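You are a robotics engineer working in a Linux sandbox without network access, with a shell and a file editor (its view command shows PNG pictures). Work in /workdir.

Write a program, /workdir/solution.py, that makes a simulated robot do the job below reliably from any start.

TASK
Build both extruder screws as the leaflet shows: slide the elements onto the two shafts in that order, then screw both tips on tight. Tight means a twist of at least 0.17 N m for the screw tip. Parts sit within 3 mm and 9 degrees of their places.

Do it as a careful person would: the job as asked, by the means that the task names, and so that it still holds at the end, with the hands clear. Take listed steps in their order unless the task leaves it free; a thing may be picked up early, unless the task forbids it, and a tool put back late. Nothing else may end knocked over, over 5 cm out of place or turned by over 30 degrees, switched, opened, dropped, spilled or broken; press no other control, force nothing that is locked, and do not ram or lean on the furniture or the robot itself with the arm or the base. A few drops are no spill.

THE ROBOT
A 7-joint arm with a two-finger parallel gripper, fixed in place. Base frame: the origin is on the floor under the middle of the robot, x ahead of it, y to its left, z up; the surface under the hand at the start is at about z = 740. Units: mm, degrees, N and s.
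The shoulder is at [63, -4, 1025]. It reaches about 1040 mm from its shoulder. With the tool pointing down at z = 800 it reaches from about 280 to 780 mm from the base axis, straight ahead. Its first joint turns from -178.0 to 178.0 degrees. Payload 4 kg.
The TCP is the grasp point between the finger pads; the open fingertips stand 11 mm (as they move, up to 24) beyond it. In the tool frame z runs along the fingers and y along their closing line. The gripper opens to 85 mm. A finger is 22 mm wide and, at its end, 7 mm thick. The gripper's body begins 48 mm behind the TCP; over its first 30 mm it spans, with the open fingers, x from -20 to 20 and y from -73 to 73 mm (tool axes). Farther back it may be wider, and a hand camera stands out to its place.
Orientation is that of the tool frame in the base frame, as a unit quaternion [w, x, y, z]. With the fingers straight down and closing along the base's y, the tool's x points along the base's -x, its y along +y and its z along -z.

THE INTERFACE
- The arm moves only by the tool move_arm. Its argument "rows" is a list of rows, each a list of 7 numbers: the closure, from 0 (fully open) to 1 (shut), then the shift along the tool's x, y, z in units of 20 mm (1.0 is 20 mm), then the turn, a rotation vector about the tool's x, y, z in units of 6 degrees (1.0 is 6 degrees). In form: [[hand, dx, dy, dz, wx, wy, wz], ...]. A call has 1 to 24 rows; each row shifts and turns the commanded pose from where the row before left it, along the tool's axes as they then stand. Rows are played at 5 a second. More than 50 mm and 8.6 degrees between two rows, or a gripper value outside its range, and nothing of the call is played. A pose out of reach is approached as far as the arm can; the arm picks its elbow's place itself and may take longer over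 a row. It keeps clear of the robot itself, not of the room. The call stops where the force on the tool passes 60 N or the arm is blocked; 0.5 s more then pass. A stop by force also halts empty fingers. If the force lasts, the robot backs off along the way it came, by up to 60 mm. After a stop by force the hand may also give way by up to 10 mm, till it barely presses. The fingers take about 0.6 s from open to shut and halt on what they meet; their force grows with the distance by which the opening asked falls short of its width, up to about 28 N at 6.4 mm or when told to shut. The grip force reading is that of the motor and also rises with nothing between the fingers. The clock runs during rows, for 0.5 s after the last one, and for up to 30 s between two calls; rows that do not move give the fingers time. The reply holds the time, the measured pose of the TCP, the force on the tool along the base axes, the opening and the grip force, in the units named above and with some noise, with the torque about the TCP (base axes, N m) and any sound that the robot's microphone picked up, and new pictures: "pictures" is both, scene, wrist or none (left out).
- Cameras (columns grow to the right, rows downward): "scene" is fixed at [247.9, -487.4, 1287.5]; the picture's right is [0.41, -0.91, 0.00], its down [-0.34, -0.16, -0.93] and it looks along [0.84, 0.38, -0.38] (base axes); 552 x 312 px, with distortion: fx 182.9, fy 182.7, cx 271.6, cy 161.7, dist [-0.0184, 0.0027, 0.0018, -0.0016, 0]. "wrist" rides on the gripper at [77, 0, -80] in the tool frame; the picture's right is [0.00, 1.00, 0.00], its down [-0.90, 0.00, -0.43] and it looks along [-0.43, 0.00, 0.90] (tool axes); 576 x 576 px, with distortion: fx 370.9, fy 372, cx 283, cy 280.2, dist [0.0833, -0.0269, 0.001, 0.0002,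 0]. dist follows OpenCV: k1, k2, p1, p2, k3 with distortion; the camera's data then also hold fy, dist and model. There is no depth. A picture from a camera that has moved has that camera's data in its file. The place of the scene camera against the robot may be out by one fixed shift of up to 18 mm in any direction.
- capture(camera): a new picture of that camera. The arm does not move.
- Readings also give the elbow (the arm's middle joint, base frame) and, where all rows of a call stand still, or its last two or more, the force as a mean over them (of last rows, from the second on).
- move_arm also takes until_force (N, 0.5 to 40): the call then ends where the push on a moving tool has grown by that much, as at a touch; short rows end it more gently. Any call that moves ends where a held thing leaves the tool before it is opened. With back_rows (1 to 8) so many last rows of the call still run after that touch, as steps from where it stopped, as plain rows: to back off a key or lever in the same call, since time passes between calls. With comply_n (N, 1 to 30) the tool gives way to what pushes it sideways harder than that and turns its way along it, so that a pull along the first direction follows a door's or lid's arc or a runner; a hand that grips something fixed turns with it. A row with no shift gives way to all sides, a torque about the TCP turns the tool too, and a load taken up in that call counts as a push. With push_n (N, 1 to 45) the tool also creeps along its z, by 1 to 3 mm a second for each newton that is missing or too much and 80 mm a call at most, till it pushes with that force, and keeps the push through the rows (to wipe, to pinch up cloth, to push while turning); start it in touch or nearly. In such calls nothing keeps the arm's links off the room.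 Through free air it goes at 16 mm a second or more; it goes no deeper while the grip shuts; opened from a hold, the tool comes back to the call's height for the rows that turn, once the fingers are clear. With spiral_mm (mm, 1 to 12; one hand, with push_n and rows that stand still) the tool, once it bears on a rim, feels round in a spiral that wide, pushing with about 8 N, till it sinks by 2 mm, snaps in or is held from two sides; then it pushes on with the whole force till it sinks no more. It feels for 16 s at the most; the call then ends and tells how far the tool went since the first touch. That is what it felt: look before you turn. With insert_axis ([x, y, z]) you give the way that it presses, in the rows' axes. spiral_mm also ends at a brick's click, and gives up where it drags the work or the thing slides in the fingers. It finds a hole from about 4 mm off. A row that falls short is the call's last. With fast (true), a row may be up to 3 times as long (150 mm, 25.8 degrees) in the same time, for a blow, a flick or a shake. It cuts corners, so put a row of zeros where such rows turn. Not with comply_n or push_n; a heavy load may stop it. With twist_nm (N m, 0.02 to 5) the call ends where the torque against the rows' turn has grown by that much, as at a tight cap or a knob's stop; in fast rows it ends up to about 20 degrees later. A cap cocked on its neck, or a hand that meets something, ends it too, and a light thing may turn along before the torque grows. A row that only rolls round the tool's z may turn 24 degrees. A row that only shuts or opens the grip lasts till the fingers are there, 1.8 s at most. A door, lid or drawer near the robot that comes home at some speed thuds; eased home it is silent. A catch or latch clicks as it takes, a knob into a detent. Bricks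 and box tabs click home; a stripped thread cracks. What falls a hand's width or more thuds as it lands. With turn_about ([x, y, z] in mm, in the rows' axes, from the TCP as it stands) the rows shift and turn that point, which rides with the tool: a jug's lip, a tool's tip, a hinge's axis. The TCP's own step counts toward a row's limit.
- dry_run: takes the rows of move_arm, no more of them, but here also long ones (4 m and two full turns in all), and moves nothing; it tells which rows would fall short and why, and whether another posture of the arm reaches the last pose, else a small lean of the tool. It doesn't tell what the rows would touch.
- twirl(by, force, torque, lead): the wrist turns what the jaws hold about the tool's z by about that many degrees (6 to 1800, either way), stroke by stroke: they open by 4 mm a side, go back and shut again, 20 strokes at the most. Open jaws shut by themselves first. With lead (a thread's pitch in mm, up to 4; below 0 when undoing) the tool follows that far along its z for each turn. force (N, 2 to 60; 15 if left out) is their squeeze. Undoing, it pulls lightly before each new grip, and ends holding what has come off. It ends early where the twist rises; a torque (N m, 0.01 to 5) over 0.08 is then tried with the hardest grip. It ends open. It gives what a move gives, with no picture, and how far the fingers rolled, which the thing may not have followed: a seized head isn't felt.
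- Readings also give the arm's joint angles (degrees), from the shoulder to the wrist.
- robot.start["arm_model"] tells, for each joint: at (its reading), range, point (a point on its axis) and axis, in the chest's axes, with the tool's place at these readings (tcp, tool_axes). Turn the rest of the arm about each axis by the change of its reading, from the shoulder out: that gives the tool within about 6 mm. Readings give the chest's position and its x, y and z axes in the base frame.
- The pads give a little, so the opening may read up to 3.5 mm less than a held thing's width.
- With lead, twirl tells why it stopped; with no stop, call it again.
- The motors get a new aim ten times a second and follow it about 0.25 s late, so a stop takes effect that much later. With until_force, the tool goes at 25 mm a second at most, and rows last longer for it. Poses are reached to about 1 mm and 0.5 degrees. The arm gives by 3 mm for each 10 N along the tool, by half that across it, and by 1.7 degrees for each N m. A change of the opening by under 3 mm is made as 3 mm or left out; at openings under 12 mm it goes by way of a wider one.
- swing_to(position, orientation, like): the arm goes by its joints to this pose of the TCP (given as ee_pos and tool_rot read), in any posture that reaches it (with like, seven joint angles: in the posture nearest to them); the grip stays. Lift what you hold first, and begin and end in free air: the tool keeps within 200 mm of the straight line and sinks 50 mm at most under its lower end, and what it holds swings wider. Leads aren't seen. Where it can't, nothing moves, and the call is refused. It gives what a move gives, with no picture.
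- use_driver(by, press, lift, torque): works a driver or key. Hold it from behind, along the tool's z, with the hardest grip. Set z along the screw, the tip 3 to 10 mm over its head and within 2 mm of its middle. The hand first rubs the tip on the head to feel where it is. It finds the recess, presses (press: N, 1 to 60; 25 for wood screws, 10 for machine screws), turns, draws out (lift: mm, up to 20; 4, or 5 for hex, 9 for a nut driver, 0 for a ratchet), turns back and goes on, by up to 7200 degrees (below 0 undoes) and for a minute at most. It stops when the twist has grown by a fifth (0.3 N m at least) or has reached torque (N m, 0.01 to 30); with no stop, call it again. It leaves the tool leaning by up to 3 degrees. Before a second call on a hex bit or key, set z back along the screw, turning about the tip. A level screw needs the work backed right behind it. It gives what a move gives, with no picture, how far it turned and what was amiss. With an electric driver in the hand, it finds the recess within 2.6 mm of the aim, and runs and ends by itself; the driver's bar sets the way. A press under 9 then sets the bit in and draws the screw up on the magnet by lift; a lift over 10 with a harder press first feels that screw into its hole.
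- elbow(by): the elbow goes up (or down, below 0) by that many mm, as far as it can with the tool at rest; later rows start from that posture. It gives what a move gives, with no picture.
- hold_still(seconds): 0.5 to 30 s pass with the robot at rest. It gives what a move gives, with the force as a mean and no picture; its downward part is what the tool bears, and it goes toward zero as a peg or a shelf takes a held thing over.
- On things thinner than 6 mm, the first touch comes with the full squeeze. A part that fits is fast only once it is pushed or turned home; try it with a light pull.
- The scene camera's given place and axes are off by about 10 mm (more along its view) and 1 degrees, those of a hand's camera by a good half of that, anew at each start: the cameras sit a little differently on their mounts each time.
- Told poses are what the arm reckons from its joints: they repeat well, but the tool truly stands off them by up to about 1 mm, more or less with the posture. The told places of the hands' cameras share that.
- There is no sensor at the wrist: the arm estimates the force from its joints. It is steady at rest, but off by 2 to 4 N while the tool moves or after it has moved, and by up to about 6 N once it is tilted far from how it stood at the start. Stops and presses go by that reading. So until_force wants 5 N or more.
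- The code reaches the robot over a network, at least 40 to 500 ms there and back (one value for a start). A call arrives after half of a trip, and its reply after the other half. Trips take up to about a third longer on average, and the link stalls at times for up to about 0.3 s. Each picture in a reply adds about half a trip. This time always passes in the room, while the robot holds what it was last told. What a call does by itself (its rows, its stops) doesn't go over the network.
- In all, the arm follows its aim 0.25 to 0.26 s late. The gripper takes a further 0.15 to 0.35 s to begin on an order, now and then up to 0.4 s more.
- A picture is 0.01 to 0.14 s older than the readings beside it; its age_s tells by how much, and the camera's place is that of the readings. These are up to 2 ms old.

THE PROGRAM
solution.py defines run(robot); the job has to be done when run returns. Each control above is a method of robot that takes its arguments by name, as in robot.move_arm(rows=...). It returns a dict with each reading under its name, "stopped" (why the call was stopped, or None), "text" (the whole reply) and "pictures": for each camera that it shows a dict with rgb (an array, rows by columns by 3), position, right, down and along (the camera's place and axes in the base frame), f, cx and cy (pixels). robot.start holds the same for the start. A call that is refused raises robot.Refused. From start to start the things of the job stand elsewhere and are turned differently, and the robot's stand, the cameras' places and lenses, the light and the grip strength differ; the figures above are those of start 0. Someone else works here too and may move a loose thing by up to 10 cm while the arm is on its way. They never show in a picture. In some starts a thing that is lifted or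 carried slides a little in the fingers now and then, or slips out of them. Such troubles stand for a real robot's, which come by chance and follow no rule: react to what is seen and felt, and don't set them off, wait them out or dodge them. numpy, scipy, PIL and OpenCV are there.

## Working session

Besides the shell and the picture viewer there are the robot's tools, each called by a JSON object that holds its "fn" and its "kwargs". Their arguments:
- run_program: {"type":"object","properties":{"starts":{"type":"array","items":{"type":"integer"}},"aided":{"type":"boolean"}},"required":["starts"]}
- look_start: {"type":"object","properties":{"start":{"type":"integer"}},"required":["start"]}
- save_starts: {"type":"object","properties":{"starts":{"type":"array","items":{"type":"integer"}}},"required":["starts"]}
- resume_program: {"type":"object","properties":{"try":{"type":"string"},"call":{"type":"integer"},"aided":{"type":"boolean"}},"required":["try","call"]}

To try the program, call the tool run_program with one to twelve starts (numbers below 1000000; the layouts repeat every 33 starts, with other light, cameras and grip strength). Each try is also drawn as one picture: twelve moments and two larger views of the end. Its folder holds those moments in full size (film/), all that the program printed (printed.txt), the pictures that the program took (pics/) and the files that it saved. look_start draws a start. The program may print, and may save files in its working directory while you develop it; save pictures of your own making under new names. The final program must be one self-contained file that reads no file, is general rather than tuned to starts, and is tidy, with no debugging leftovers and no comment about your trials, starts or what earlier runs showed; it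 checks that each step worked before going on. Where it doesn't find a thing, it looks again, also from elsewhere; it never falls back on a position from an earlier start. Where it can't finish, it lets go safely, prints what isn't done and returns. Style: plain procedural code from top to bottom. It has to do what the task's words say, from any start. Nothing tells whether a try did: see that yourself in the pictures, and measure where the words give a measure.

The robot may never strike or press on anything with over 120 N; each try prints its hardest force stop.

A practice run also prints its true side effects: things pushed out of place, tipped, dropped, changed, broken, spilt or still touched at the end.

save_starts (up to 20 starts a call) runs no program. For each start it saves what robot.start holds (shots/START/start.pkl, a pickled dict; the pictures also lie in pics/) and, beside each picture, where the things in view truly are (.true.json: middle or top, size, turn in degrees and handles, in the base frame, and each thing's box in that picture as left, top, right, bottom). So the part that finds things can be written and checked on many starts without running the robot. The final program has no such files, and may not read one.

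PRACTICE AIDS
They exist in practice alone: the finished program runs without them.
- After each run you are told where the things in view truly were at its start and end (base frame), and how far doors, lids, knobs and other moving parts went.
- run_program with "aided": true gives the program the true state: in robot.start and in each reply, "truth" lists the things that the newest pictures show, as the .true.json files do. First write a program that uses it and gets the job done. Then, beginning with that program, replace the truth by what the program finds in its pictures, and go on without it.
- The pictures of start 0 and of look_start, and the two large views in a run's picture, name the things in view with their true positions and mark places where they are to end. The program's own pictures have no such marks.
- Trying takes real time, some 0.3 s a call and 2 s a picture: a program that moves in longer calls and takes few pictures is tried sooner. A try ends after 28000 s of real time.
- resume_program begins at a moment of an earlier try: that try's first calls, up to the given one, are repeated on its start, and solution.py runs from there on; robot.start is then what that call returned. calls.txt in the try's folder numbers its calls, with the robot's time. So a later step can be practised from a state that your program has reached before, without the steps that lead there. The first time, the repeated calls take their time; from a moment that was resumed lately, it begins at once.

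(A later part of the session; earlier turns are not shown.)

View /workdir/m_w0.png

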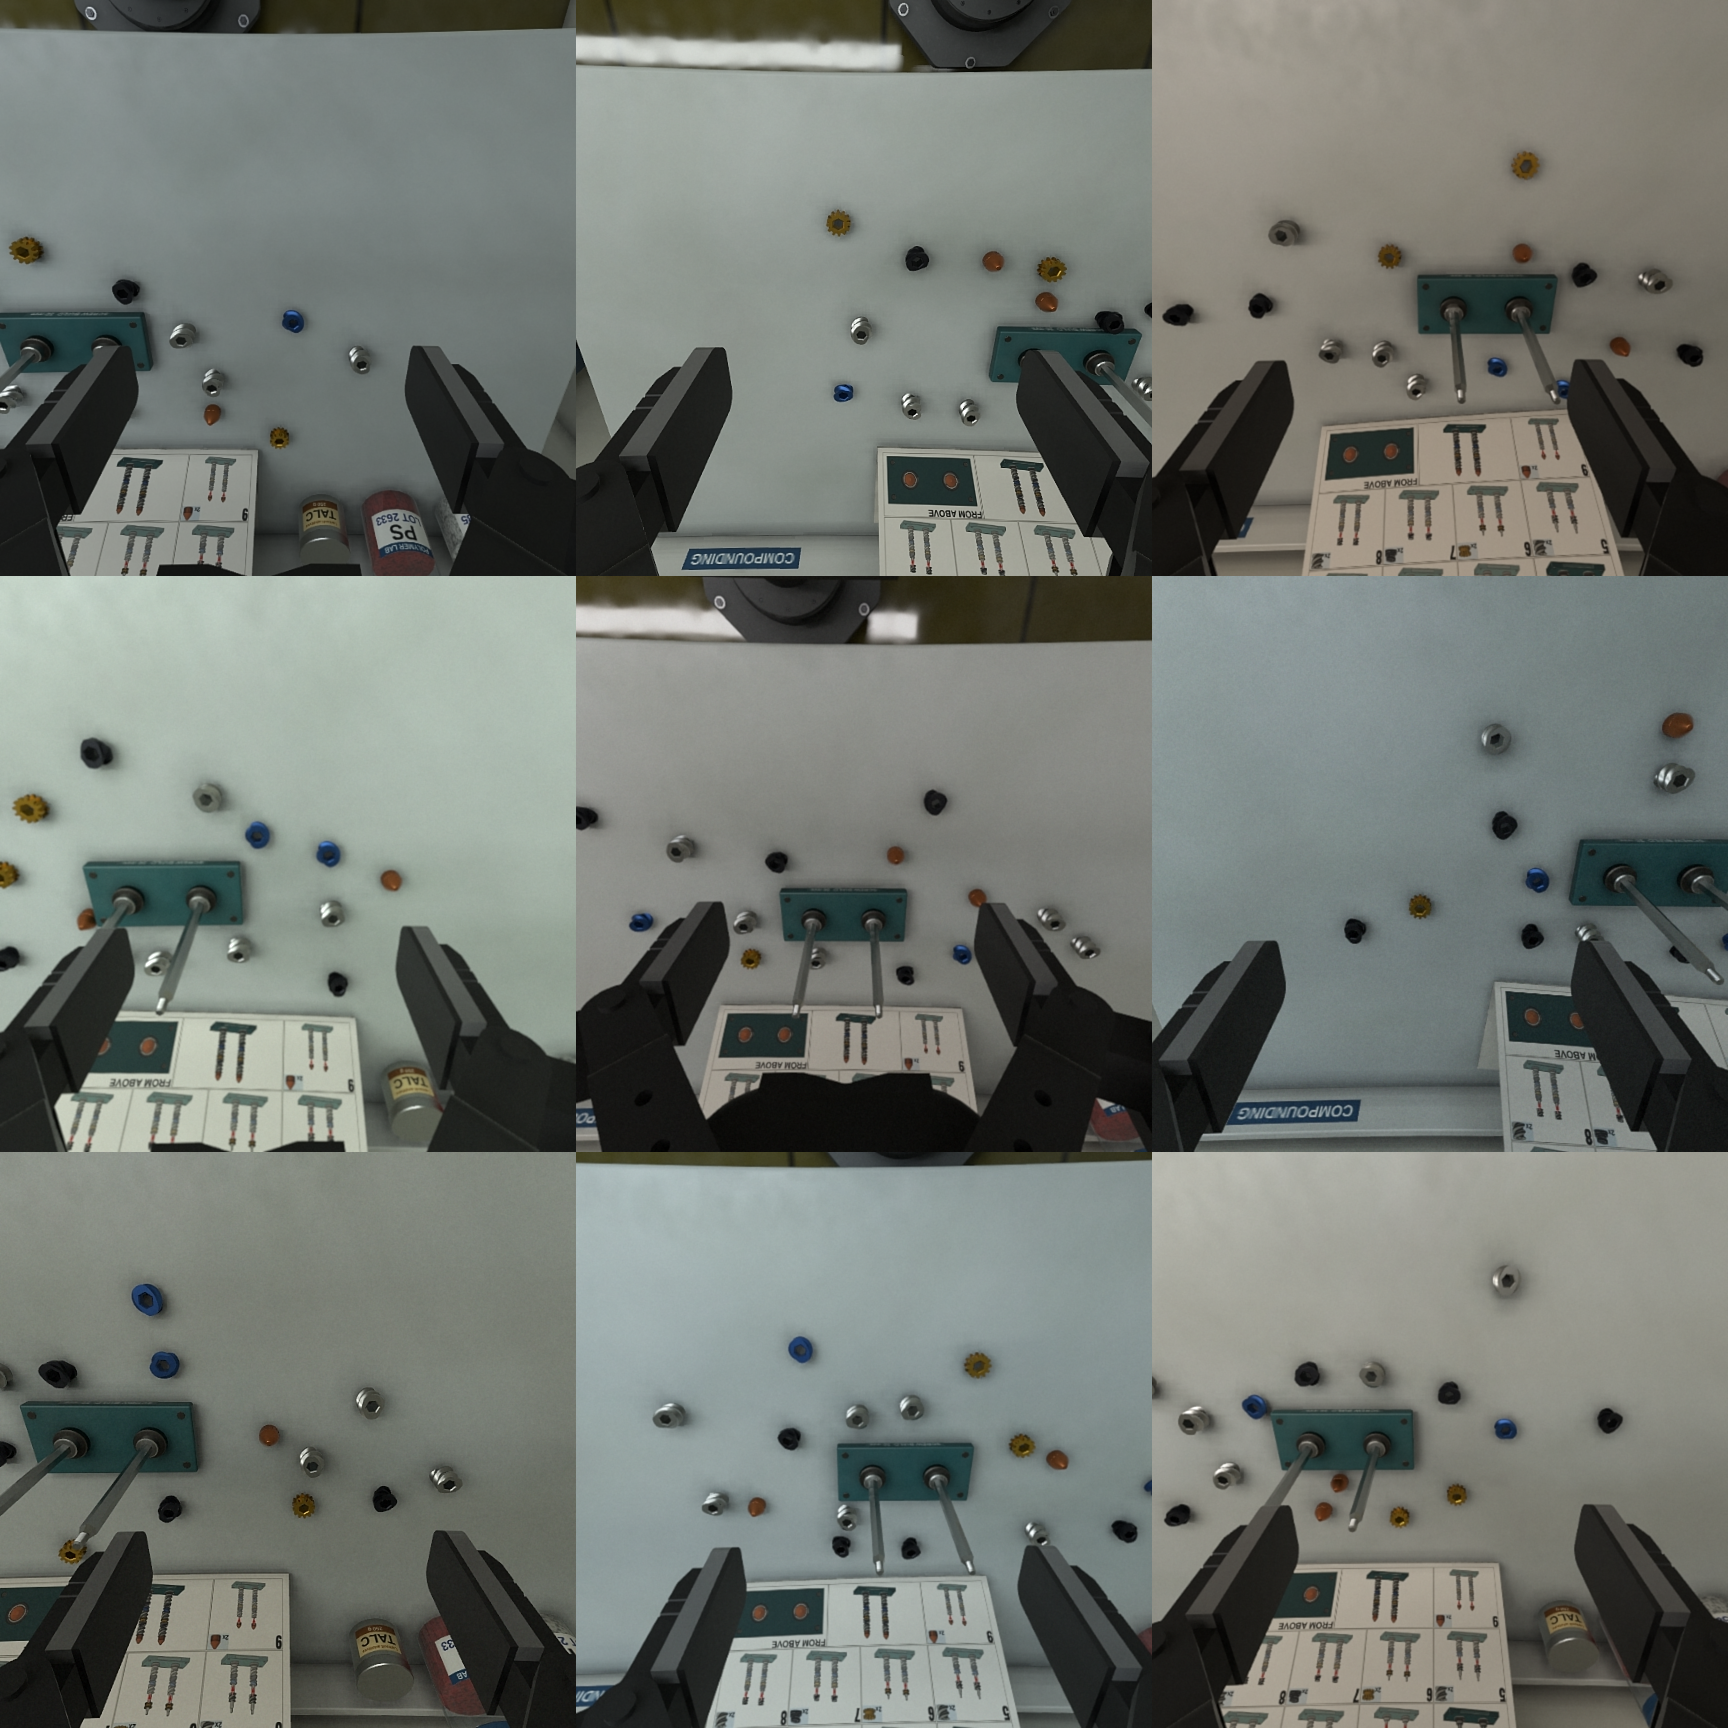

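View /workdir/m_s0.png

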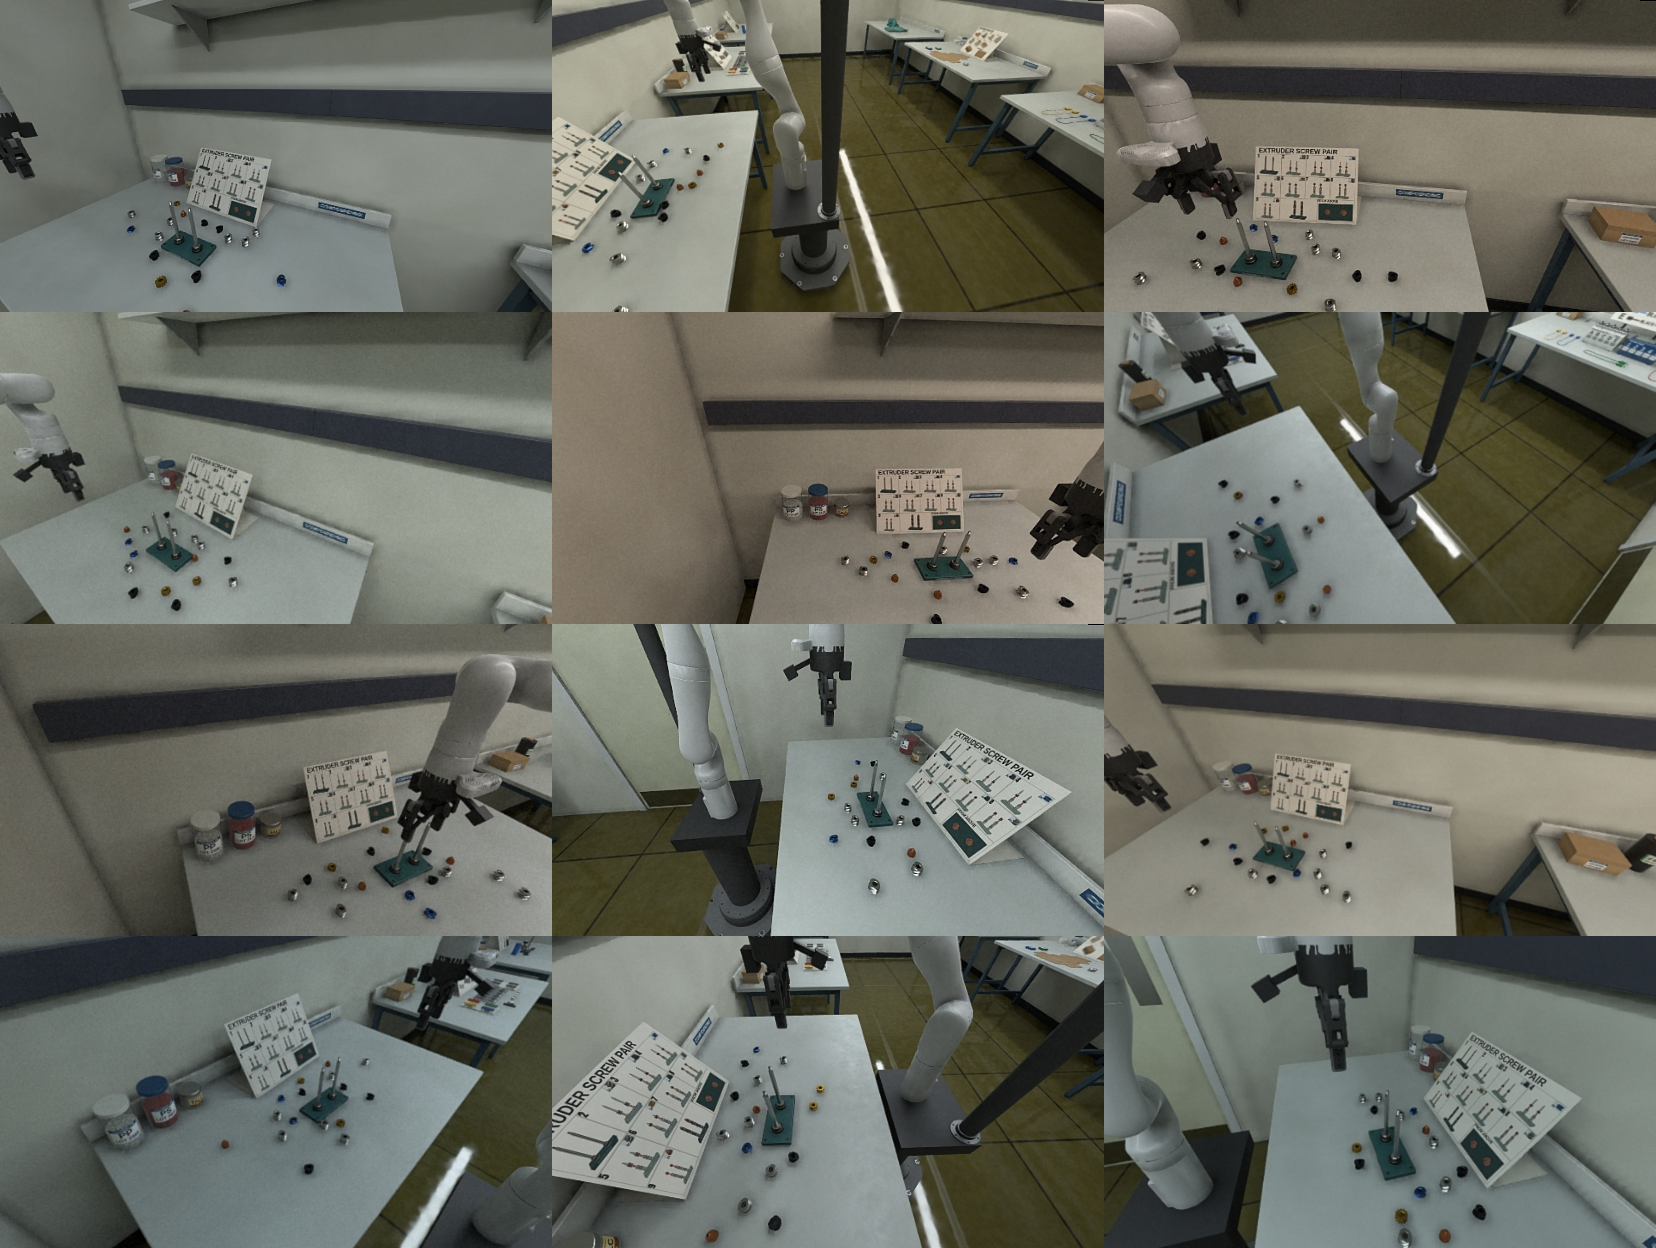

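```bash
cd /workdir; cat > stats.py <<'E'
import pickle, json, numpy as np, collections
from scipy.spatial.transform import Rotation as Ro
allp=[]
for s in range(33):
    d=pickle.load(open(f'shots/{s}/start.pkl','rb'))
    w=d['pictures']['wrist']
    q=d['tool_rot'];R=Ro.from_quat([q[1],q[2],q[3],q[0]]).as_matrix()
    th={}
    for c in ('scene','wrist'):
        for t in json.load(open(f'shots/{s}/pics/000_{c}.true.json'))['things']:
            th[(t['name'],tuple(t['centre']))]=t
    P=np.array([t['centre'] for t in th.values()])
    D=np.linalg.norm(P[:,None,:2]-P[None,:,:2],axis=2)+np.eye(len(P))*1e3
    print(s,np.round(R.T@(w['position']-d['ee_pos']),1),np.round(R.T@w['along'],3),np.round(R.T@w['right'],3),dict(collections.Counter(k[0][:4] for k in th)),P.min(0),P.max(0),round(D.min()),set(t['foot_top_z'][0] for t in th.values()),set(t['tilt'] for t in th.values()))
    allp+=list(P)
allp=np.array(allp); r=np.hypot(allp[:,0],allp[:,1]); print(r.min(),r.max(),np.sort(r)[-20:])
E
python3 stats.py
```

```text
0 [ 77.5   0.7 -80.3] [-0.431 -0.001  0.902] [0.    1.    0.001] {'conv': 6, 'knea': 4, 'reve': 2, 'mixi': 2, 'scre': 2} [ 419. -364.  747.] [772. 392. 754.] 64 {740.0} {0}
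1 [ 77.2  -1.2 -80.2] [-0.43  -0.     0.903] [0.001 1.    0.001] {'conv': 6, 'knea': 4, 'reve': 2, 'mixi': 2, 'scre': 2} [ 443. -319.  747.] [769. 414. 754.] 48 {740.0} {0}
2 [ 76.1   0.2 -80.5] [-0.428  0.     0.904] [0.001 1.    0.   ] {'conv': 6, 'knea': 4, 'reve': 2, 'mixi': 2, 'scre': 2} [ 401. -474.  747.] [743. 303. 754.] 76 {740.0} {0}
3 [ 76.1  -0.2 -80.2] [-0.429  0.002  0.903] [ 0.003  1.    -0.   ] {'conv': 6, 'knea': 4, 'reve': 2, 'mixi': 2, 'scre': 2} [ 413. -258.  747.] [740. 336. 754.] 57 {740.0} {0}
4 [ 76.2   0.5 -80.3] [-0.431  0.002  0.902] [-0.     1.    -0.002] {'conv': 6, 'knea': 4, 'reve': 2, 'mixi': 2, 'scre': 2} [ 408. -192.  747.] [706. 524. 754.] 72 {740.0} {0}
5 [ 76.    1.1 -80.1] [-0.429 -0.001  0.903] [0.001 1.    0.002] {'conv': 6, 'knea': 4, 'reve': 2, 'mixi': 2, 'scre': 2} [ 413. -235.  747.] [712. 417. 754.] 55 {740.0} {0}
6 [ 76.9   0.7 -80.1] [-0.431  0.     0.902] [-0.001  1.    -0.001] {'conv': 6, 'knea': 4, 'reve': 2, 'mixi': 2, 'scre': 2} [ 403. -319.  747.] [814. 360. 754.] 63 {740.0} {0}
7 [ 76.3  -0.2 -80. ] [-0.431 -0.002  0.902] [-0.001  1.     0.001] {'conv': 6, 'knea': 4, 'reve': 2, 'mixi': 2, 'scre': 2} [ 463. -360.  747.] [779. 313. 754.] 57 {740.0} {0}
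8 [ 76.3  -0.5 -80.1] [-0.429 -0.001  0.903] [-0.001  1.     0.   ] {'conv': 6, 'knea': 4, 'reve': 2, 'mixi': 2, 'scre': 2} [ 382. -332.  747.] [725. 362. 754.] 59 {740.0} {0}
9 [ 76.4  -0.8 -80.1] [-0.431  0.     0.902] [-0.001  1.    -0.001] {'conv': 6, 'knea': 4, 'reve': 2, 'mixi': 2, 'scre': 2} [ 487. -410.  747.] [797. 336. 754.] 62 {740.0} {0}
10 [ 75.9   0.3 -80.1] [-0.43  -0.001  0.903] [-0.001  1.     0.   ] {'conv': 6, 'knea': 4, 'reve': 2, 'mixi': 2, 'scre': 2} [ 403. -278.  747.] [720. 419. 754.] 54 {740.0} {0}
11 [ 77.3   0.7 -80.5] [-0.429 -0.     0.903] [0.    1.    0.001] {'conv': 6, 'knea': 4, 'reve': 2, 'mixi': 2, 'scre': 2} [ 491. -266.  747.] [756. 285. 754.] 51 {740.0} {0}
12 [ 76.8   1.  -80.3] [-0.431 -0.001  0.902] [-0.001  1.     0.001] {'conv': 6, 'knea': 4, 'reve': 2, 'mixi': 2, 'scre': 2} [ 363. -407.  747.] [693. 251. 754.] 56 {740.0} {0}
13 [ 78.1  -0.2 -80. ] [-0.432 -0.001  0.902] [-0.002  1.     0.   ] {'conv': 6, 'knea': 4, 'reve': 2, 'mixi': 2, 'scre': 2} [ 412. -191.  747.] [801. 409. 754.] 57 {740.0} {0}
14 [ 77.2  -0.6 -80.1] [-0.431 -0.     0.902] [0. 1. 0.] {'conv': 6, 'knea': 3, 'reve': 2, 'mixi': 2, 'scre': 2} [ 477. -269.  747.] [814. 215. 754.] 64 {740.0} {0}
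15 [ 77.2  -0.5 -80.5] [-0.431  0.001  0.902] [-0.001  1.    -0.001] {'conv': 6, 'knea': 4, 'reve': 2, 'mixi': 2, 'scre': 2} [ 462. -328.  747.] [837. 284. 754.] 59 {740.0} {0}
16 [ 76.3  -0.6 -80.3] [-0.43   0.001  0.903] [0.002 1.    0.   ] {'conv': 6, 'knea': 4, 'reve': 2, 'mixi': 2, 'scre': 2} [ 414. -363.  747.] [796. 294. 754.] 59 {740.0} {0}
17 [ 76.3   0.7 -79.6] [-0.43   0.004  0.903] [ 0.     1.    -0.004] {'conv': 6, 'knea': 4, 'reve': 2, 'mixi': 2, 'scre': 2} [ 350. -320.  747.] [687. 420. 754.] 75 {740.0} {0}
18 [ 77.2  -0.8 -80.4] [-0.431 -0.001  0.902] [-0.001  1.     0.001] {'conv': 6, 'knea': 4, 'reve': 2, 'mixi': 2, 'scre': 2} [ 445. -432.  747.] [767. 253. 754.] 71 {740.0} {0}
19 [ 77.5   0.3 -80. ] [-0.432  0.     0.902] [ 0.  1. -0.] {'conv': 6, 'knea': 4, 'reve': 2, 'mixi': 2, 'scre': 2} [ 378. -343.  747.] [697. 327. 754.] 54 {740.0} {0}
20 [ 76.7  -1.2 -80.3] [-0.432 -0.     0.902] [-0.001  1.    -0.   ] {'conv': 6, 'knea': 4, 'reve': 2, 'mixi': 2, 'scre': 2} [ 351. -346.  747.] [788. 253. 754.] 69 {740.0} {0}
21 [ 77.1   0.5 -80.4] [-0.43  -0.     0.903] [0.002 1.    0.001] {'conv': 6, 'knea': 4, 'reve': 2, 'mixi': 1, 'scre': 2} [375. -64. 747.] [733. 607. 754.] 76 {740.0} {0}
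22 [ 76.5   1.  -80. ] [-0.431 -0.001  0.902] [0.    1.    0.001] {'conv': 6, 'knea': 4, 'reve': 2, 'mixi': 2, 'scre': 2} [ 479. -254.  747.] [782. 407. 754.] 57 {740.0} {0}
23 [ 77.8   0.3 -80. ] [-0.431 -0.     0.902] [-0.  1.  0.] {'conv': 6, 'knea': 4, 'reve': 2, 'mixi': 2, 'scre': 2} [ 242. -697.  747.] [687. -62. 754.] 66 {740.0} {0}
24 [ 77.6  -0.3 -80. ] [-0.43  -0.001  0.903] [-0.001  1.     0.   ] {'conv': 6, 'knea': 4, 'reve': 2, 'mixi': 2, 'scre': 2} [ 341. -354.  747.] [716. 295. 754.] 54 {740.0} {0}
25 [ 77.2   0.7 -80.2] [-0.43   0.     0.903] [-0.  1. -0.] {'conv': 6, 'knea': 4, 'reve': 2, 'mixi': 2, 'scre': 2} [ 434. -363.  747.] [809. 194. 754.] 53 {740.0} {0}
26 [ 77.5   0.3 -80.3] [-0.43   0.001  0.903] [ 0.001  1.    -0.001] {'conv': 6, 'knea': 4, 'reve': 2, 'mixi': 2, 'scre': 2} [ 343. -236.  747.] [714. 357. 754.] 61 {740.0} {0}
27 [ 76.1   0.6 -80.2] [-0.43  -0.001  0.903] [-0.001  1.     0.   ] {'conv': 6, 'knea': 4, 'reve': 2, 'mixi': 2, 'scre': 2} [ 366. -378.  747.] [711. 208. 754.] 67 {740.0} {0}
28 [ 75.9  -0.6 -80.4] [-0.43  -0.001  0.903] [-0.001  1.     0.001] {'conv': 6, 'knea': 4, 'reve': 2, 'mixi': 2, 'scre': 2} [ 461. -394.  747.] [796. 280. 754.] 54 {740.0} {0}
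29 [ 76.6   1.1 -80.4] [-0.43  -0.001  0.903] [-0.  1.  0.] {'conv': 6, 'knea': 4, 'reve': 2, 'mixi': 2, 'scre': 2} [ 420. -303.  747.] [811. 255. 754.] 58 {740.0} {0}
30 [ 76.5  -1.  -79.9] [-0.429  0.     0.903] [0.001 1.    0.   ] {'conv': 6, 'knea': 4, 'reve': 2, 'mixi': 2, 'scre': 2} [ 328. -303.  747.] [751. 391. 754.] 49 {740.0} {0}
31 [ 76.7  -0.9 -80.3] [-0.43   0.     0.903] [ 0.001  1.    -0.   ] {'conv': 6, 'knea': 4, 'reve': 2, 'mixi': 2, 'scre': 2} [ 383. -210.  747.] [749. 356. 754.] 66 {740.0} {0}
32 [ 77.4   1.  -80.4] [-0.431  0.001  0.902] [ 0.     1.    -0.001] {'conv': 6, 'knea': 4, 'reve': 2, 'mixi': 2, 'scre': 2} [ 468. -334.  747.] [850. 356. 754.] 65 {740.0} {0}
343.0714211355997 891.2485624111828 [815.44159815 815.5022992  817.02019559 820.52909759 821.83331643
 822.44635083 825.56223266 825.61492235 827.92330563 829.87770183
 833.34086663 834.895203   837.19352601 840.27435996 840.78653652
 843.69899846 843.81040525 857.2963315  871.02353585 891.24856241]
```

{"fn": "look_start", "kwargs": {"start": 2}}

```text
time: 0.0
ee_pos: [410.5, -122.0, 1127.4]
tool_rot: [0.001, -0.002, 1.0, -0.003]
ft_force: [0.0, 0.0, 0.0]
ft_torque: [0.0, 0.0, 0.0]
width: 85.1
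gripper_force: 0.1
joint angles: [17.2, 8.5, 43.8, 84.3, -5.7, 89.4, -153.5]
elbow: [125.0, 13.0, 1440.0]
chest position: [-0.0, 0.1, 1024.7]
chest axes: [[1.0, 0.0, 0.0], [0.0, 1.0, 0.0], [0.0, 0.0, 1.0]]
pictures: runs/003_start2/pics/000_scene.png, runs/003_start2/pics/000_wrist.png
```

```bash
cd /workdir; python3 -c "
import cv2,numpy as np
a=cv2.imread('runs/003_start2/pics/000_wrist.png'); b=cv2.imread('runs/003_start2/pics/000_scene.png')
cv2.imwrite('v.png',cv2.resize(a,None,fx=2,fy=2,interpolation=cv2.INTER_CUBIC))
"; ls runs runs/*
```

```text
runs:
003_start2

runs/003_start2:
pics
```

View /workdir/v.png

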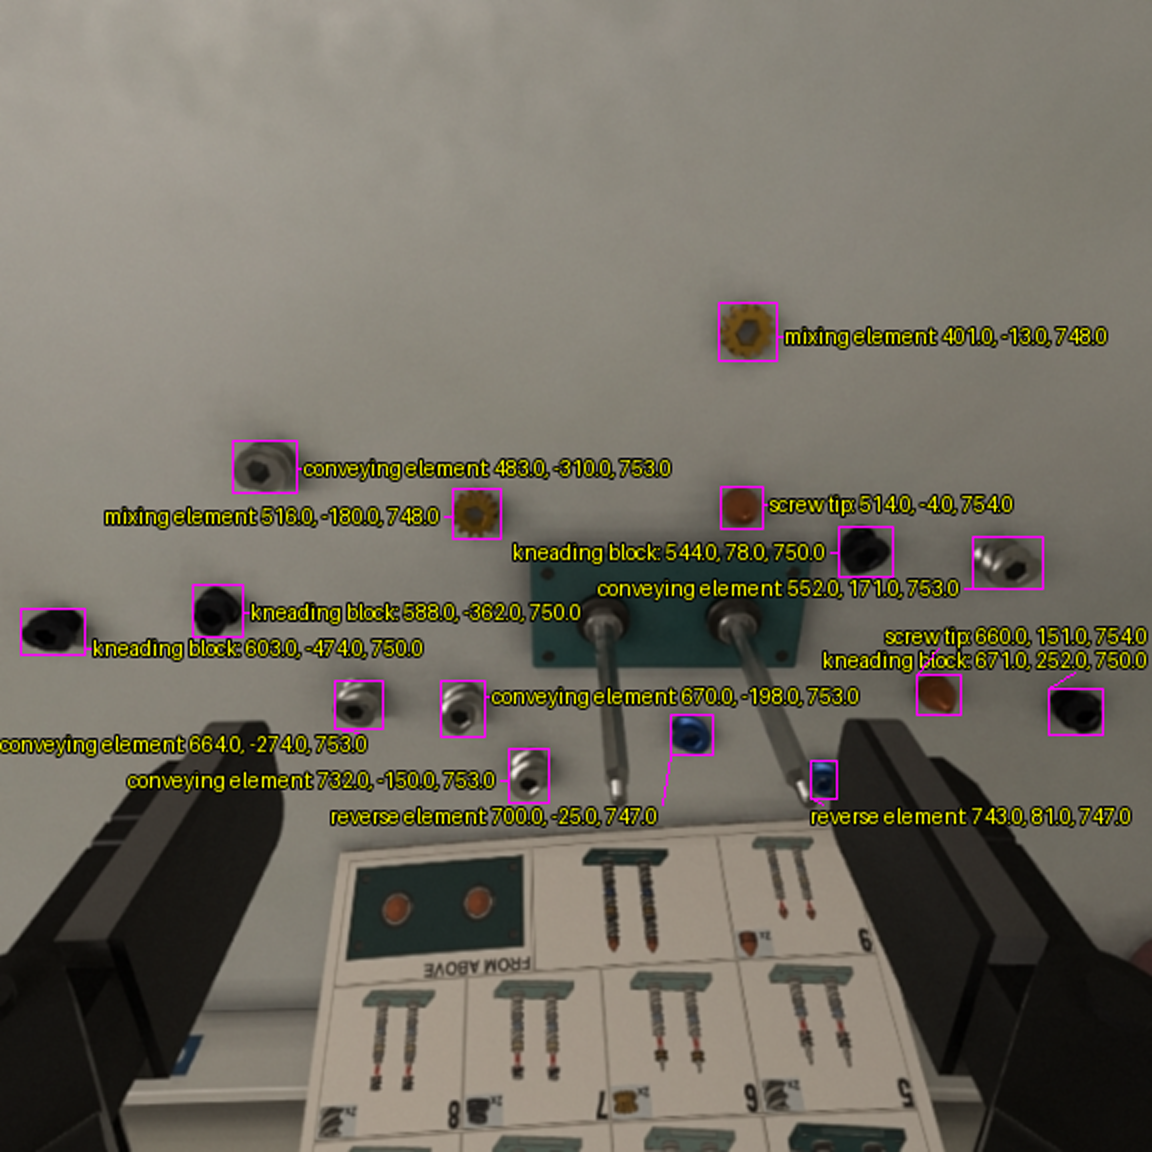

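```bash
mkdir -p /workdir/dev; cd /workdir; cat > dev/lib0.py <<'E'
import numpy as np, cv2, pickle
from scipy.spatial.transform import Rotation as Ro
DOWN=np.diag([-1.,1,-1])
def Rz(d): return Ro.from_euler('z',d,degrees=True).as_matrix()
def Ry(d): return Ro.from_euler('y',d,degrees=True).as_matrix()
def Rx(d): return Ro.from_euler('x',d,degrees=True).as_matrix()
def pose(r):
    q=r['tool_rot']
    return np.array(r['ee_pos'],float),Ro.from_quat([q[1],q[2],q[3],q[0]]).as_matrix()
class S: pass
def init(robot):
    S.robot=robot; S.r=robot.start; S.hand=0.; S.log=[]
def rows_to(p0,R0,p,R,hand,step=45,ang=8):
    rv=Ro.from_matrix(R0.T@R).as_rotvec(degrees=True)
    n=int(max(1,np.ceil(np.linalg.norm(p-p0)/step),np.ceil(np.linalg.norm(rv)/ang)))
    rows=[];Rc=R0
    for i in range(n):
        d=Rc.T@(p-p0)/n
        rows.append([float(hand),*map(float,d/20),*map(float,rv/n/6)])
        Rc=Rc@Ro.from_rotvec(rv/n,degrees=True).as_matrix()
    return rows
def show(tag=''):
    r=S.r
    p,R=pose(r)
    print(tag,'t',r['time'],r['ee_pos'],np.round(Ro.from_matrix(R@DOWN.T).as_rotvec(degrees=True),1),'F',r['ft_force'],'T',r['ft_torque'],'w',r['width'],r['gripper_force'],r['joint angles'],r['stopped'])
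def go(p,R=None,hand=None,step=45,ang=8,**kw):
    p0,R0=pose(S.r)
    if R is None:R=R0
    if hand is not None:S.hand=hand
    rows=rows_to(p0,R0,np.array(p,float),R,S.hand,step,ang)
    for i in range(0,len(rows),24):
        S.r=S.robot.move_arm(rows=rows[i:i+24],**kw)
        if S.r['stopped']: break
    show('go %s ->'%np.round(p,1))
    return S.r
def snap(tag=''):
    r=S.robot.capture(camera='wrist')
    S.log.append((tag,S.r['ee_pos'],S.r['tool_rot'],{k:v for k,v in r.items()}))
    return r
def save(name='log.pkl'):
    pickle.dump(S.log,open(name,'wb'))
E
cat dev/lib0.py > solution.py; cat >> solution.py <<'E'
def run(robot):
    init(robot)
    print(robot.start.get('truth'))
    go([520,-50,1100],DOWN); r=snap(); print({k:v for k,v in r.items() if k not in('pictures','truth')})
    print(S.r['text'])
    go([620,-50,1050],Ry(-20)@DOWN); snap()
    go([700,-50,1020],Ry(-40)@DOWN); snap()
    go([750,-50,1000],Ry(-60)@DOWN); snap()
    go([700,-50,1020],Ry(-40)@DOWN)
    go([560,-50,1050],DOWN); snap()
    go([600,-50,1000],DOWN); snap()
    go([450,-50,1000],DOWN)
    go([450,-50,900],Ry(-30)@DOWN); snap()
    go([401,-13,850],DOWN); snap()
    go([401,-13,790],DOWN); snap()
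    go([401+77,-13,790],DOWN); snap()
    go([401+77,-13,850],DOWN)
    go([483,-310,850],DOWN); snap()
    go([483,-310,800],DOWN); snap()
    go([483+77,-310,800],DOWN); snap()
    go([588,-362,800],DOWN); snap()
    go([588+77,-362,800],DOWN); snap()
    go([588+77,-362,1000],DOWN); snap()
    save()
E
```

```text
(no output)
```

{"fn": "run_program", "kwargs": {"starts": [2], "aided": true}}

```text
start 2: the program ran to its end; ended at 42 s after 35 calls; force stops 0; side effects: none; picture: runs/004_start2/film.png
truly, at the start (base frame, mm): conveying element middle [552.0, 171.0, 753.0], turned 109.0 degrees; kneading block middle [544.0, 78.0, 750.0], turned 169.0 degrees; reverse element middle [743.0, 81.0, 747.0], turned 58.0 degrees; conveying element middle [474.0, 303.0, 753.0], turned -167.0 degrees; mixing element middle [401.0, -13.0, 748.0], turned 118.0 degrees; kneading block middle [671.0, 252.0, 750.0], turned -114.0 degrees; conveying element middle [732.0, -150.0, 753.0], turned 159.0 degrees; conveying element middle [670.0, -198.0, 753.0], turned -25.0 degrees; kneading block middle [603.0, -474.0, 750.0], turned -58.0 degrees; reverse element middle [700.0, -25.0, 747.0], turned -125.0 degrees; conveying element middle [483.0, -310.0, 753.0], turned 102.0 degrees; mixing element middle [516.0, -180.0, 748.0], turned 10.0 degrees; kneading block middle [588.0, -362.0, 750.0], turned -151.0 degrees; conveying element middle [664.0, -274.0, 753.0], turned 62.0 degrees; screw tip middle [660.0, 151.0, 754.0], turned 133.0 degrees; screw tip middle [514.0, -4.0, 754.0], turned -158.0 degrees
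truly, at the end (base frame, mm): kneading block middle [544.0, 78.0, 750.0], turned 169.0 degrees; mixing element middle [401.0, -13.0, 748.0], turned 118.0 degrees; conveying element middle [732.0, -150.0, 753.0], turned 159.0 degrees; conveying element middle [670.0, -198.0, 753.0], turned -25.0 degrees; kneading block middle [603.0, -474.0, 750.0], turned -58.0 degrees; reverse element middle [700.0, -25.0, 747.0], turned -125.0 degrees; conveying element middle [483.0, -310.0, 753.0], turned 102.0 degrees; mixing element middle [516.0, -180.0, 748.0], turned 10.0 degrees; kneading block middle [588.0, -362.0, 750.0], turned -151.0 degrees; conveying element middle [664.0, -274.0, 753.0], turned 62.0 degrees; screw tip middle [514.0, -4.0, 754.0], turned -158.0 degrees; leaflet middle [897.0, -91.0, 873.0], turned -85.0 degrees
28, -0.07, -0.21] w 85.1 0.1 [2.2, 23.9, 12.7, 95.7, -26.2, 23.1, -151.7] None
go [ 560  -50 1050] -> t 14.1 [559.5, -51.1, 1050.3] [-0.2 -0.6  0. ] F [-0.9, 1.9, -0.5] T [-0.24, -0.14, 0.03] w 85.1 0.0 [8.4, 27.1, 24.1, 71.9, -10.7, 82.5, -165.4] None
go [ 600  -50 1000] -> t 16.6 [599.6, -49.1, 999.7] [0.3 0.3 0.1] F [2.2, 0.9, -0.7] T [-0.15, 0.23, 0.03] w 85.1 0.0 [6.9, 35.0, 23.3, 68.1, -13.5, 80.0, -164.8] None
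go [ 450  -50 1000] -> t 18.6 [449.9, -49.5, 1000.9] [-0.2  0.   0.2] F [-0.3, 1.5, -0.4] T [-0.05, -0.17, -0.01] w 85.1 0.1 [11.7, 14.5, 24.1, 99.3, -6.2, 67.5, -165.7] None
go [450 -50 900] -> t 21.3 [449.7, -50.1, 899.8] [ -0.1 -29.7  -0.3] F [0.3, 1.2, -1.0] T [-0.21, -0.05, -0.06] w 85.1 0.1 [-24.6, 11.6, -14.6, 137.7, -52.1, 3.0, -117.8] None
go [401 -13 850] -> t 24.0 [401.5, -13.5, 849.9] [ 0.1 -0.1  0.2] F [1.0, 1.2, -1.7] T [-0.13, 0.11, 0.06] w 85.1 0.1 [21.6, 23.8, 31.7, 123.2, -20.4, 38.0, -155.7] None
go [401 -13 790] -> t 25.8 [400.9, -12.9, 790.3] [-0.1 -0.1 -0.2] F [0.5, -0.9, 0.4] T [0.11, 0.02, -0.02] w 85.1 0.0 [16.3, 31.9, 25.1, 126.3, -29.1, 27.2, -148.5] None
go [478 -13 790] -> t 27.6 [478.2, -12.6, 789.5] [-0.1  0.   0.2] F [-2.1, 0.2, 0.1] T [-0.11, -0.38, 0.15] w 85.1 0.1 [17.0, 38.2, 27.2, 111.9, -28.3, 36.4, -151.4] None
go [478 -13 850] -> t 29.9 [477.7, -13.2, 849.2] [ 0.3 -0.1  0.2] F [1.5, 1.3, 0.9] T [-0.2, 0.07, -0.04] w 85.1 0.0 [20.3, 31.7, 32.1, 109.3, -23.5, 45.5, -155.1] None
go [ 483 -310  850] -> t 32.2 [482.0, -310.1, 850.9] [ 0.   0.1 -0.2] F [-0.1, 0.6, 0.3] T [-0.06, 0.0, -0.07] w 85.1 0.0 [-18.5, 42.4, 30.6, 87.1, -24.0, 57.1, -124.6] None
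go [ 483 -310  800] -> t 33.9 [483.0, -310.0, 800.2] [-0.2  0.1 -0.3] F [-0.3, 2.0, -0.1] T [-0.26, -0.1, 0.08] w 85.1 0.1 [-19.3, 46.8, 28.8, 89.4, -26.7, 50.7, -122.7] None
go [ 560 -310  800] -> t 35.6 [559.7, -309.9, 800.0] [0.1 0.3 0.1] F [-0.9, -0.1, -0.6] T [0.0, -0.19, -0.13] w 85.1 0.0 [-17.2, 53.8, 29.4, 73.4, -27.1, 60.0, -129.8] None
go [ 588 -362  800] -> t 37.1 [588.4, -361.4, 800.3] [ 0.2 -0.5  0.1] F [0.7, 0.5, -0.2] T [-0.11, 0.13, -0.02] w 85.1 0.0 [-22.7, 59.7, 29.2, 59.0, -27.7, 67.1, -130.1] None
go [ 665 -362  800] -> t 38.9 [664.8, -362.6, 800.5] [-0.2  0.2  0. ] F [0.2, 2.2, -0.7] T [-0.43, -0.08, 0.03] w 85.1 0.1 [-24.2, 71.1, 29.8, 31.0, -28.1, 81.7, -140.8] None
go [ 665 -362 1000] -> t 41.9 [663.2, -361.1, 939.1] [-0.5 -0.3 -0.1] F [-1.1, 0.4, 0.9] T [-0.12, -0.15, -0.25] w 85.1 0.0 [-30.3, 71.0, 30.0, 2.1, -29.5, 106.7, -148.6] None
```

```bash
cd /workdir; ls -R runs/004_start2 | head -80; cut -c1-900 runs/004_start2/printed.txt | head -30; head -c 1500 runs/004_start2/calls.txt; cat > dev/mont.py <<'E'
import sys,cv2,numpy as np
def mont(files,out,cols=3,scale=1,crop=None,rot=False):
    L=[]
    for f in files:
        a=cv2.imread(f) if isinstance(f,str) else f
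        if crop: a=a[crop[1]:crop[3],crop[0]:crop[2]]
        if rot: a=a[::-1,::-1]
        a=cv2.resize(a,None,fx=scale,fy=scale,interpolation=cv2.INTER_CUBIC if scale>1 else cv2.INTER_AREA)
        if isinstance(f,str): cv2.putText(a,f.split('/')[-1][:-4],(3,14),0,0.5,(0,255,255),1)
        L.append(a)
    while len(L)%cols: L.append(np.zeros_like(L[0]))
    cv2.imwrite(out,np.vstack([np.hstack(L[i:i+cols]) for i in range(0,len(L),cols)]))
if __name__=='__main__':
    mont(sys.argv[4:],sys.argv[1],int(sys.argv[2]),float(sys.argv[3]))
E
python3 dev/mont.py v.png 3 1 $(ls runs/004_start2/pics/*wrist.png | sed -n 2,10p); python3 dev/mont.py v2.png 3 1 $(ls runs/004_start2/pics/*wrist.png | sed -n 11,20p)
```

```text
runs/004_start2:
calls.txt
film
film.png
log.pkl
pics
printed.txt
solution.py

runs/004_start2/film:
00_0s.png
01_5s.png
02_5s.png
03_12s.png
04_19s.png
05_24s.png
06_24s.png
07_30s.png
08_36s.png
09_42s.png
10_42s.png
11_42s.png

runs/004_start2/pics:
000_scene.json
000_scene.png
000_wrist.json
000_wrist.png
002_wrist.json
002_wrist.png
004_wrist.json
004_wrist.png
007_wrist.json
007_wrist.png
009_wrist.json
009_wrist.png
013_wrist.json
013_wrist.png
015_wrist.json
015_wrist.png
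019_wrist.json
019_wrist.png
022_wrist.json
022_wrist.png
024_wrist.json
024_wrist.png
026_wrist.json
026_wrist.png
030_wrist.json
030_wrist.png
032_wrist.json
032_wrist.png
035_wrist.json
035_wrist.png
037_wrist.json
037_wrist.png
039_wrist.json
039_wrist.png
042_wrist.json
042_wrist.png
[{'name': 'conveying element', 'centre': [552.0, 171.0, 753.0], 'size': [29.0, 29.0, 26.0], 'yaw': 109.0, 'tilt': 0, 'foot_top_z': [740.0, 766.0]}, {'name': 'kneading block', 'centre': [544.0, 78.0, 750.0], 'size': [29.0, 29.0, 20.0], 'yaw': 169.0, 'tilt': 0, 'foot_top_z': [740.0, 760.0]}, {'name': 'reverse element', 'centre': [743.0, 81.0, 747.0], 'size': [29.0, 29.0, 14.0], 'yaw': 58.0, 'tilt': 0, 'foot_top_z': [740.0, 754.0]}, {'name': 'conveying element', 'centre': [474.0, 303.0, 753.0], 'size': [29.0, 29.0, 26.0], 'yaw': -167.0, 'tilt': 0, 'foot_top_z': [740.0, 766.0]}, {'name': 'mixing element', 'centre': [401.0, -13.0, 748.0], 'size': [29.0, 29.0, 16.0], 'yaw': 118.0, 'tilt': 0, 'foot_top_z': [740.0, 756.0]}, {'name': 'kneading block', 'centre': [671.0, 252.0, 750.0], 'size': [29.0, 29.0, 20.0], 'yaw': -114.0, 'tilt': 0, 'foot_top_z': [740.0, 760.0]}, {'name': 'conveying element',
go [ 520  -50 1100] -> t 1.4 [520.7, -49.2, 1100.3] [-0.1  0.1  0.2] F [-1.4, 2.1, -1.1] T [-0.28, -0.22, -0.08] w 85.1 0.0 [18.8, 23.1, 40.3, 71.8, -14.6, 90.3, -160.7] None
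{'stopped': None, 'text': 'taken', 'taken': ''}
time: 1.4
ee_pos: [520.7, -49.2, 1100.3]
tool_rot: [-0.001, -0.002, 1.0, -0.001]
ft_force: [-1.4, 2.1, -1.1]
ft_torque: [-0.28, -0.22, -0.08]
width: 85.1
gripper_force: 0.0
joint angles: [18.8, 23.1, 40.3, 71.8, -14.6, 90.3, -160.7]
elbow: [222.0, 48.0, 1409.9]
joints allow a turn about the tool's z of: [50.0, -360.0]
chest position: [0.1, 0.2, 1024.7]
chest axes: [[1.0, 0.0, 0.0], [0.0, 1.0, -0.0001], [0.0, 0.0001, 1.0]]
go [ 620  -50 1050] -> t 3.2 [619.3, -52.0, 1050.1] [  0.  -19.6  -0.2] F [-1.6, 0.7, 1.1] T [-0.14, -0.35, -0.18] w 85.1 0.0 [18.8, 23.7, 38.5, 83.4, -22.5, 59.8, -157.0] None
go [ 700  -50 1020] -> t 5.0 [701.2, -49.4, 1021.1] [  0.1 -40.2  -0.2] F [0.3, 1.1, 0.3] T [-0.24, -0.05, -0.07] w 85.1 0.0 [12.6, 24.9, 27.5, 96.0, -40.6, 26.3, -140.3] None
go [ 750  -50 1000] -> t 7.9 [749.4, -50.0, 1000.4] [  0.  -60.3   0. ] F [1.9, 1.7, 0.7] T [-0.13, -0.02, 0.05] w 85.1 0.0 [-41.3, 43.1, -54.0, 106.3, -43.1, -28.2, -111.9] None
go [ 700  -50 1020] -> t 12.2 [700.3, -50.0, 1018.8] [  0.  -39.9   0. ] F [0.9, 2.3, -0.8] T [-0.28, -0.07, -0.21] w 85.1 0.1 [2.2, 23.9, 12.7, 95.7, -26.2, 23.1, -151.7] None
go [ 560  -50 1050] -> t 14.1 [559.5, -51.1, 1050.3] [-0.2 -0.6  0. ] F [-0.9, 1.9, -0.5] T [-0.24, -0.14, 0.03] w 85.1 0.0 [8.4, 27.1, 24.1, 71.9, -10.7, 82.5, -165.4] None
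go [ 600  -50 1000] -> t 16.6 [599.6, -49.1, 999.7] [0.3 0.3 0.1] F [2.2, 0.9, -0.7] T [-0.15, 0.23, 0.03] w 85.1 0.0 [6.9, 35.0, 23.3, 68.1, -13.5, 80.0, -164.8] None
go [ 450  -50 1000] -> t 18.6 [449.9, -49.5, 1000.9] [-0.2  0.   0.2] F [-0.3, 1.5, -0.4] T [-0.05, -0.17, -0.01] w 85.1 0.1 [11.7, 14.5, 24.1, 99.3, -6.2, 67.5, -165.7] None
go [450 -50 900] -> t 21.3 [449.7, -50.1, 899.8] [ -0.1 -29.7  -0.3] F [0.3, 1.2, -1.0] T [-0.21, -0.05, -0.06] w 85.1 0.1 [-24.6, 11.6, -14.6, 137.7, -52.1, 3.0, -117.8] None
go [401 -13 850] -> t 24.0 [401.5, -13.5, 849.9] [ 0.1 -0.1  0.2] F [1.0, 1.2, -1.7] T [-0.13, 0.11, 0.06] w 85.1 0.1 [21.6, 23.8, 31.7, 123.2, -20.4, 38.0, -155.7] None
go [401 -13 790] -> t 25.8 [400.9, -12.9, 790.3] [-0.1 -0.1 -0.2] F [0.5, -0.9, 0.4] T [0.11, 0.02, -0.02] w 85.1 0.0 [16.3, 31.9, 25.1, 126.3, -29.1, 27.2, -148.5] None
go [478 -13 790] -> t 27.6 [478.2, -12.6, 789.5] [-0.1  0.   0.2] F [-2.1, 0.2, 0.1] T [-0.11, -0.38, 0.15] w 85.1 0.1 [17.0, 38.2, 27.2, 111.9, -28.3, 36.4, -151.4] None
go [478 -13 850] -> t 29.9 [477.7, -13.2, 849.2] [ 0.3 -0.1  0.2] F [1.5, 1.3, 0.9] T [-0.2, 0.07, -0.04] w 85.1 0.0 [20.3, 31.7, 32.1, 109.3, -23.5, 45.5, -155.1] None
go [ 483 -310  850] -> t 32.2 [482.0, -310.1, 850.9] [ 0.   0.1 -0.2] F [-0.1, 0.6, 0.3] T [-0.06, 0.0, -0.07] w 85.1 0.0 [-18.5, 42.4, 30.6, 87.1, -24.0, 57.1, -124.6] None
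go [ 483 -310  800] -> t 33.9 [483.0, -310.0, 800.2] [-0.2  0.1 -0.3] F [-0.3, 2.0, -0.1] T [-0.26, -0.1, 0.08] w 85.1 0.1 [-19.3, 46.8, 28.8, 89.4, -26.7, 50.7, -122.7] None
go [ 560 -310  800] -> t 35.6 [559.7, -309.9, 800.0] [0.1 0.3 0.1] F [-0.9, -0.1, -0.6] T [0.0, -0.19, -0.13] w 85.1 0.0 [-17.2, 53.8, 29.4, 73.4, -27.1, 60.0, -129.8] None
1 1.4 s move_arm
2 1.7 s capture
3 3.2 s move_arm
4 3.5 s capture
5 5.0 s move_arm
6 5.3 s capture
7 7.9 s move_arm
8 8.2 s capture
9 12.2 s move_arm
10 14.1 s move_arm
11 14.5 s capture
12 16.6 s move_arm
13 16.8 s capture
14 18.6 s move_arm
15 21.3 s move_arm
16 21.5 s capture
17 24.0 s move_arm
18 24.3 s capture
19 25.8 s move_arm
20 26.1 s capture
21 27.6 s move_arm
22 27.9 s capture
23 29.9 s move_arm
24 32.2 s move_arm
25 32.5 s capture
26 33.9 s move_arm
27 34.2 s capture
28 35.6 s move_arm
29 35.8 s capture
30 37.1 s move_arm
31 37.4 s capture
32 38.9 s move_arm
33 39.1 s capture
34 41.9 s move_arm
35 42.2 s capture
```

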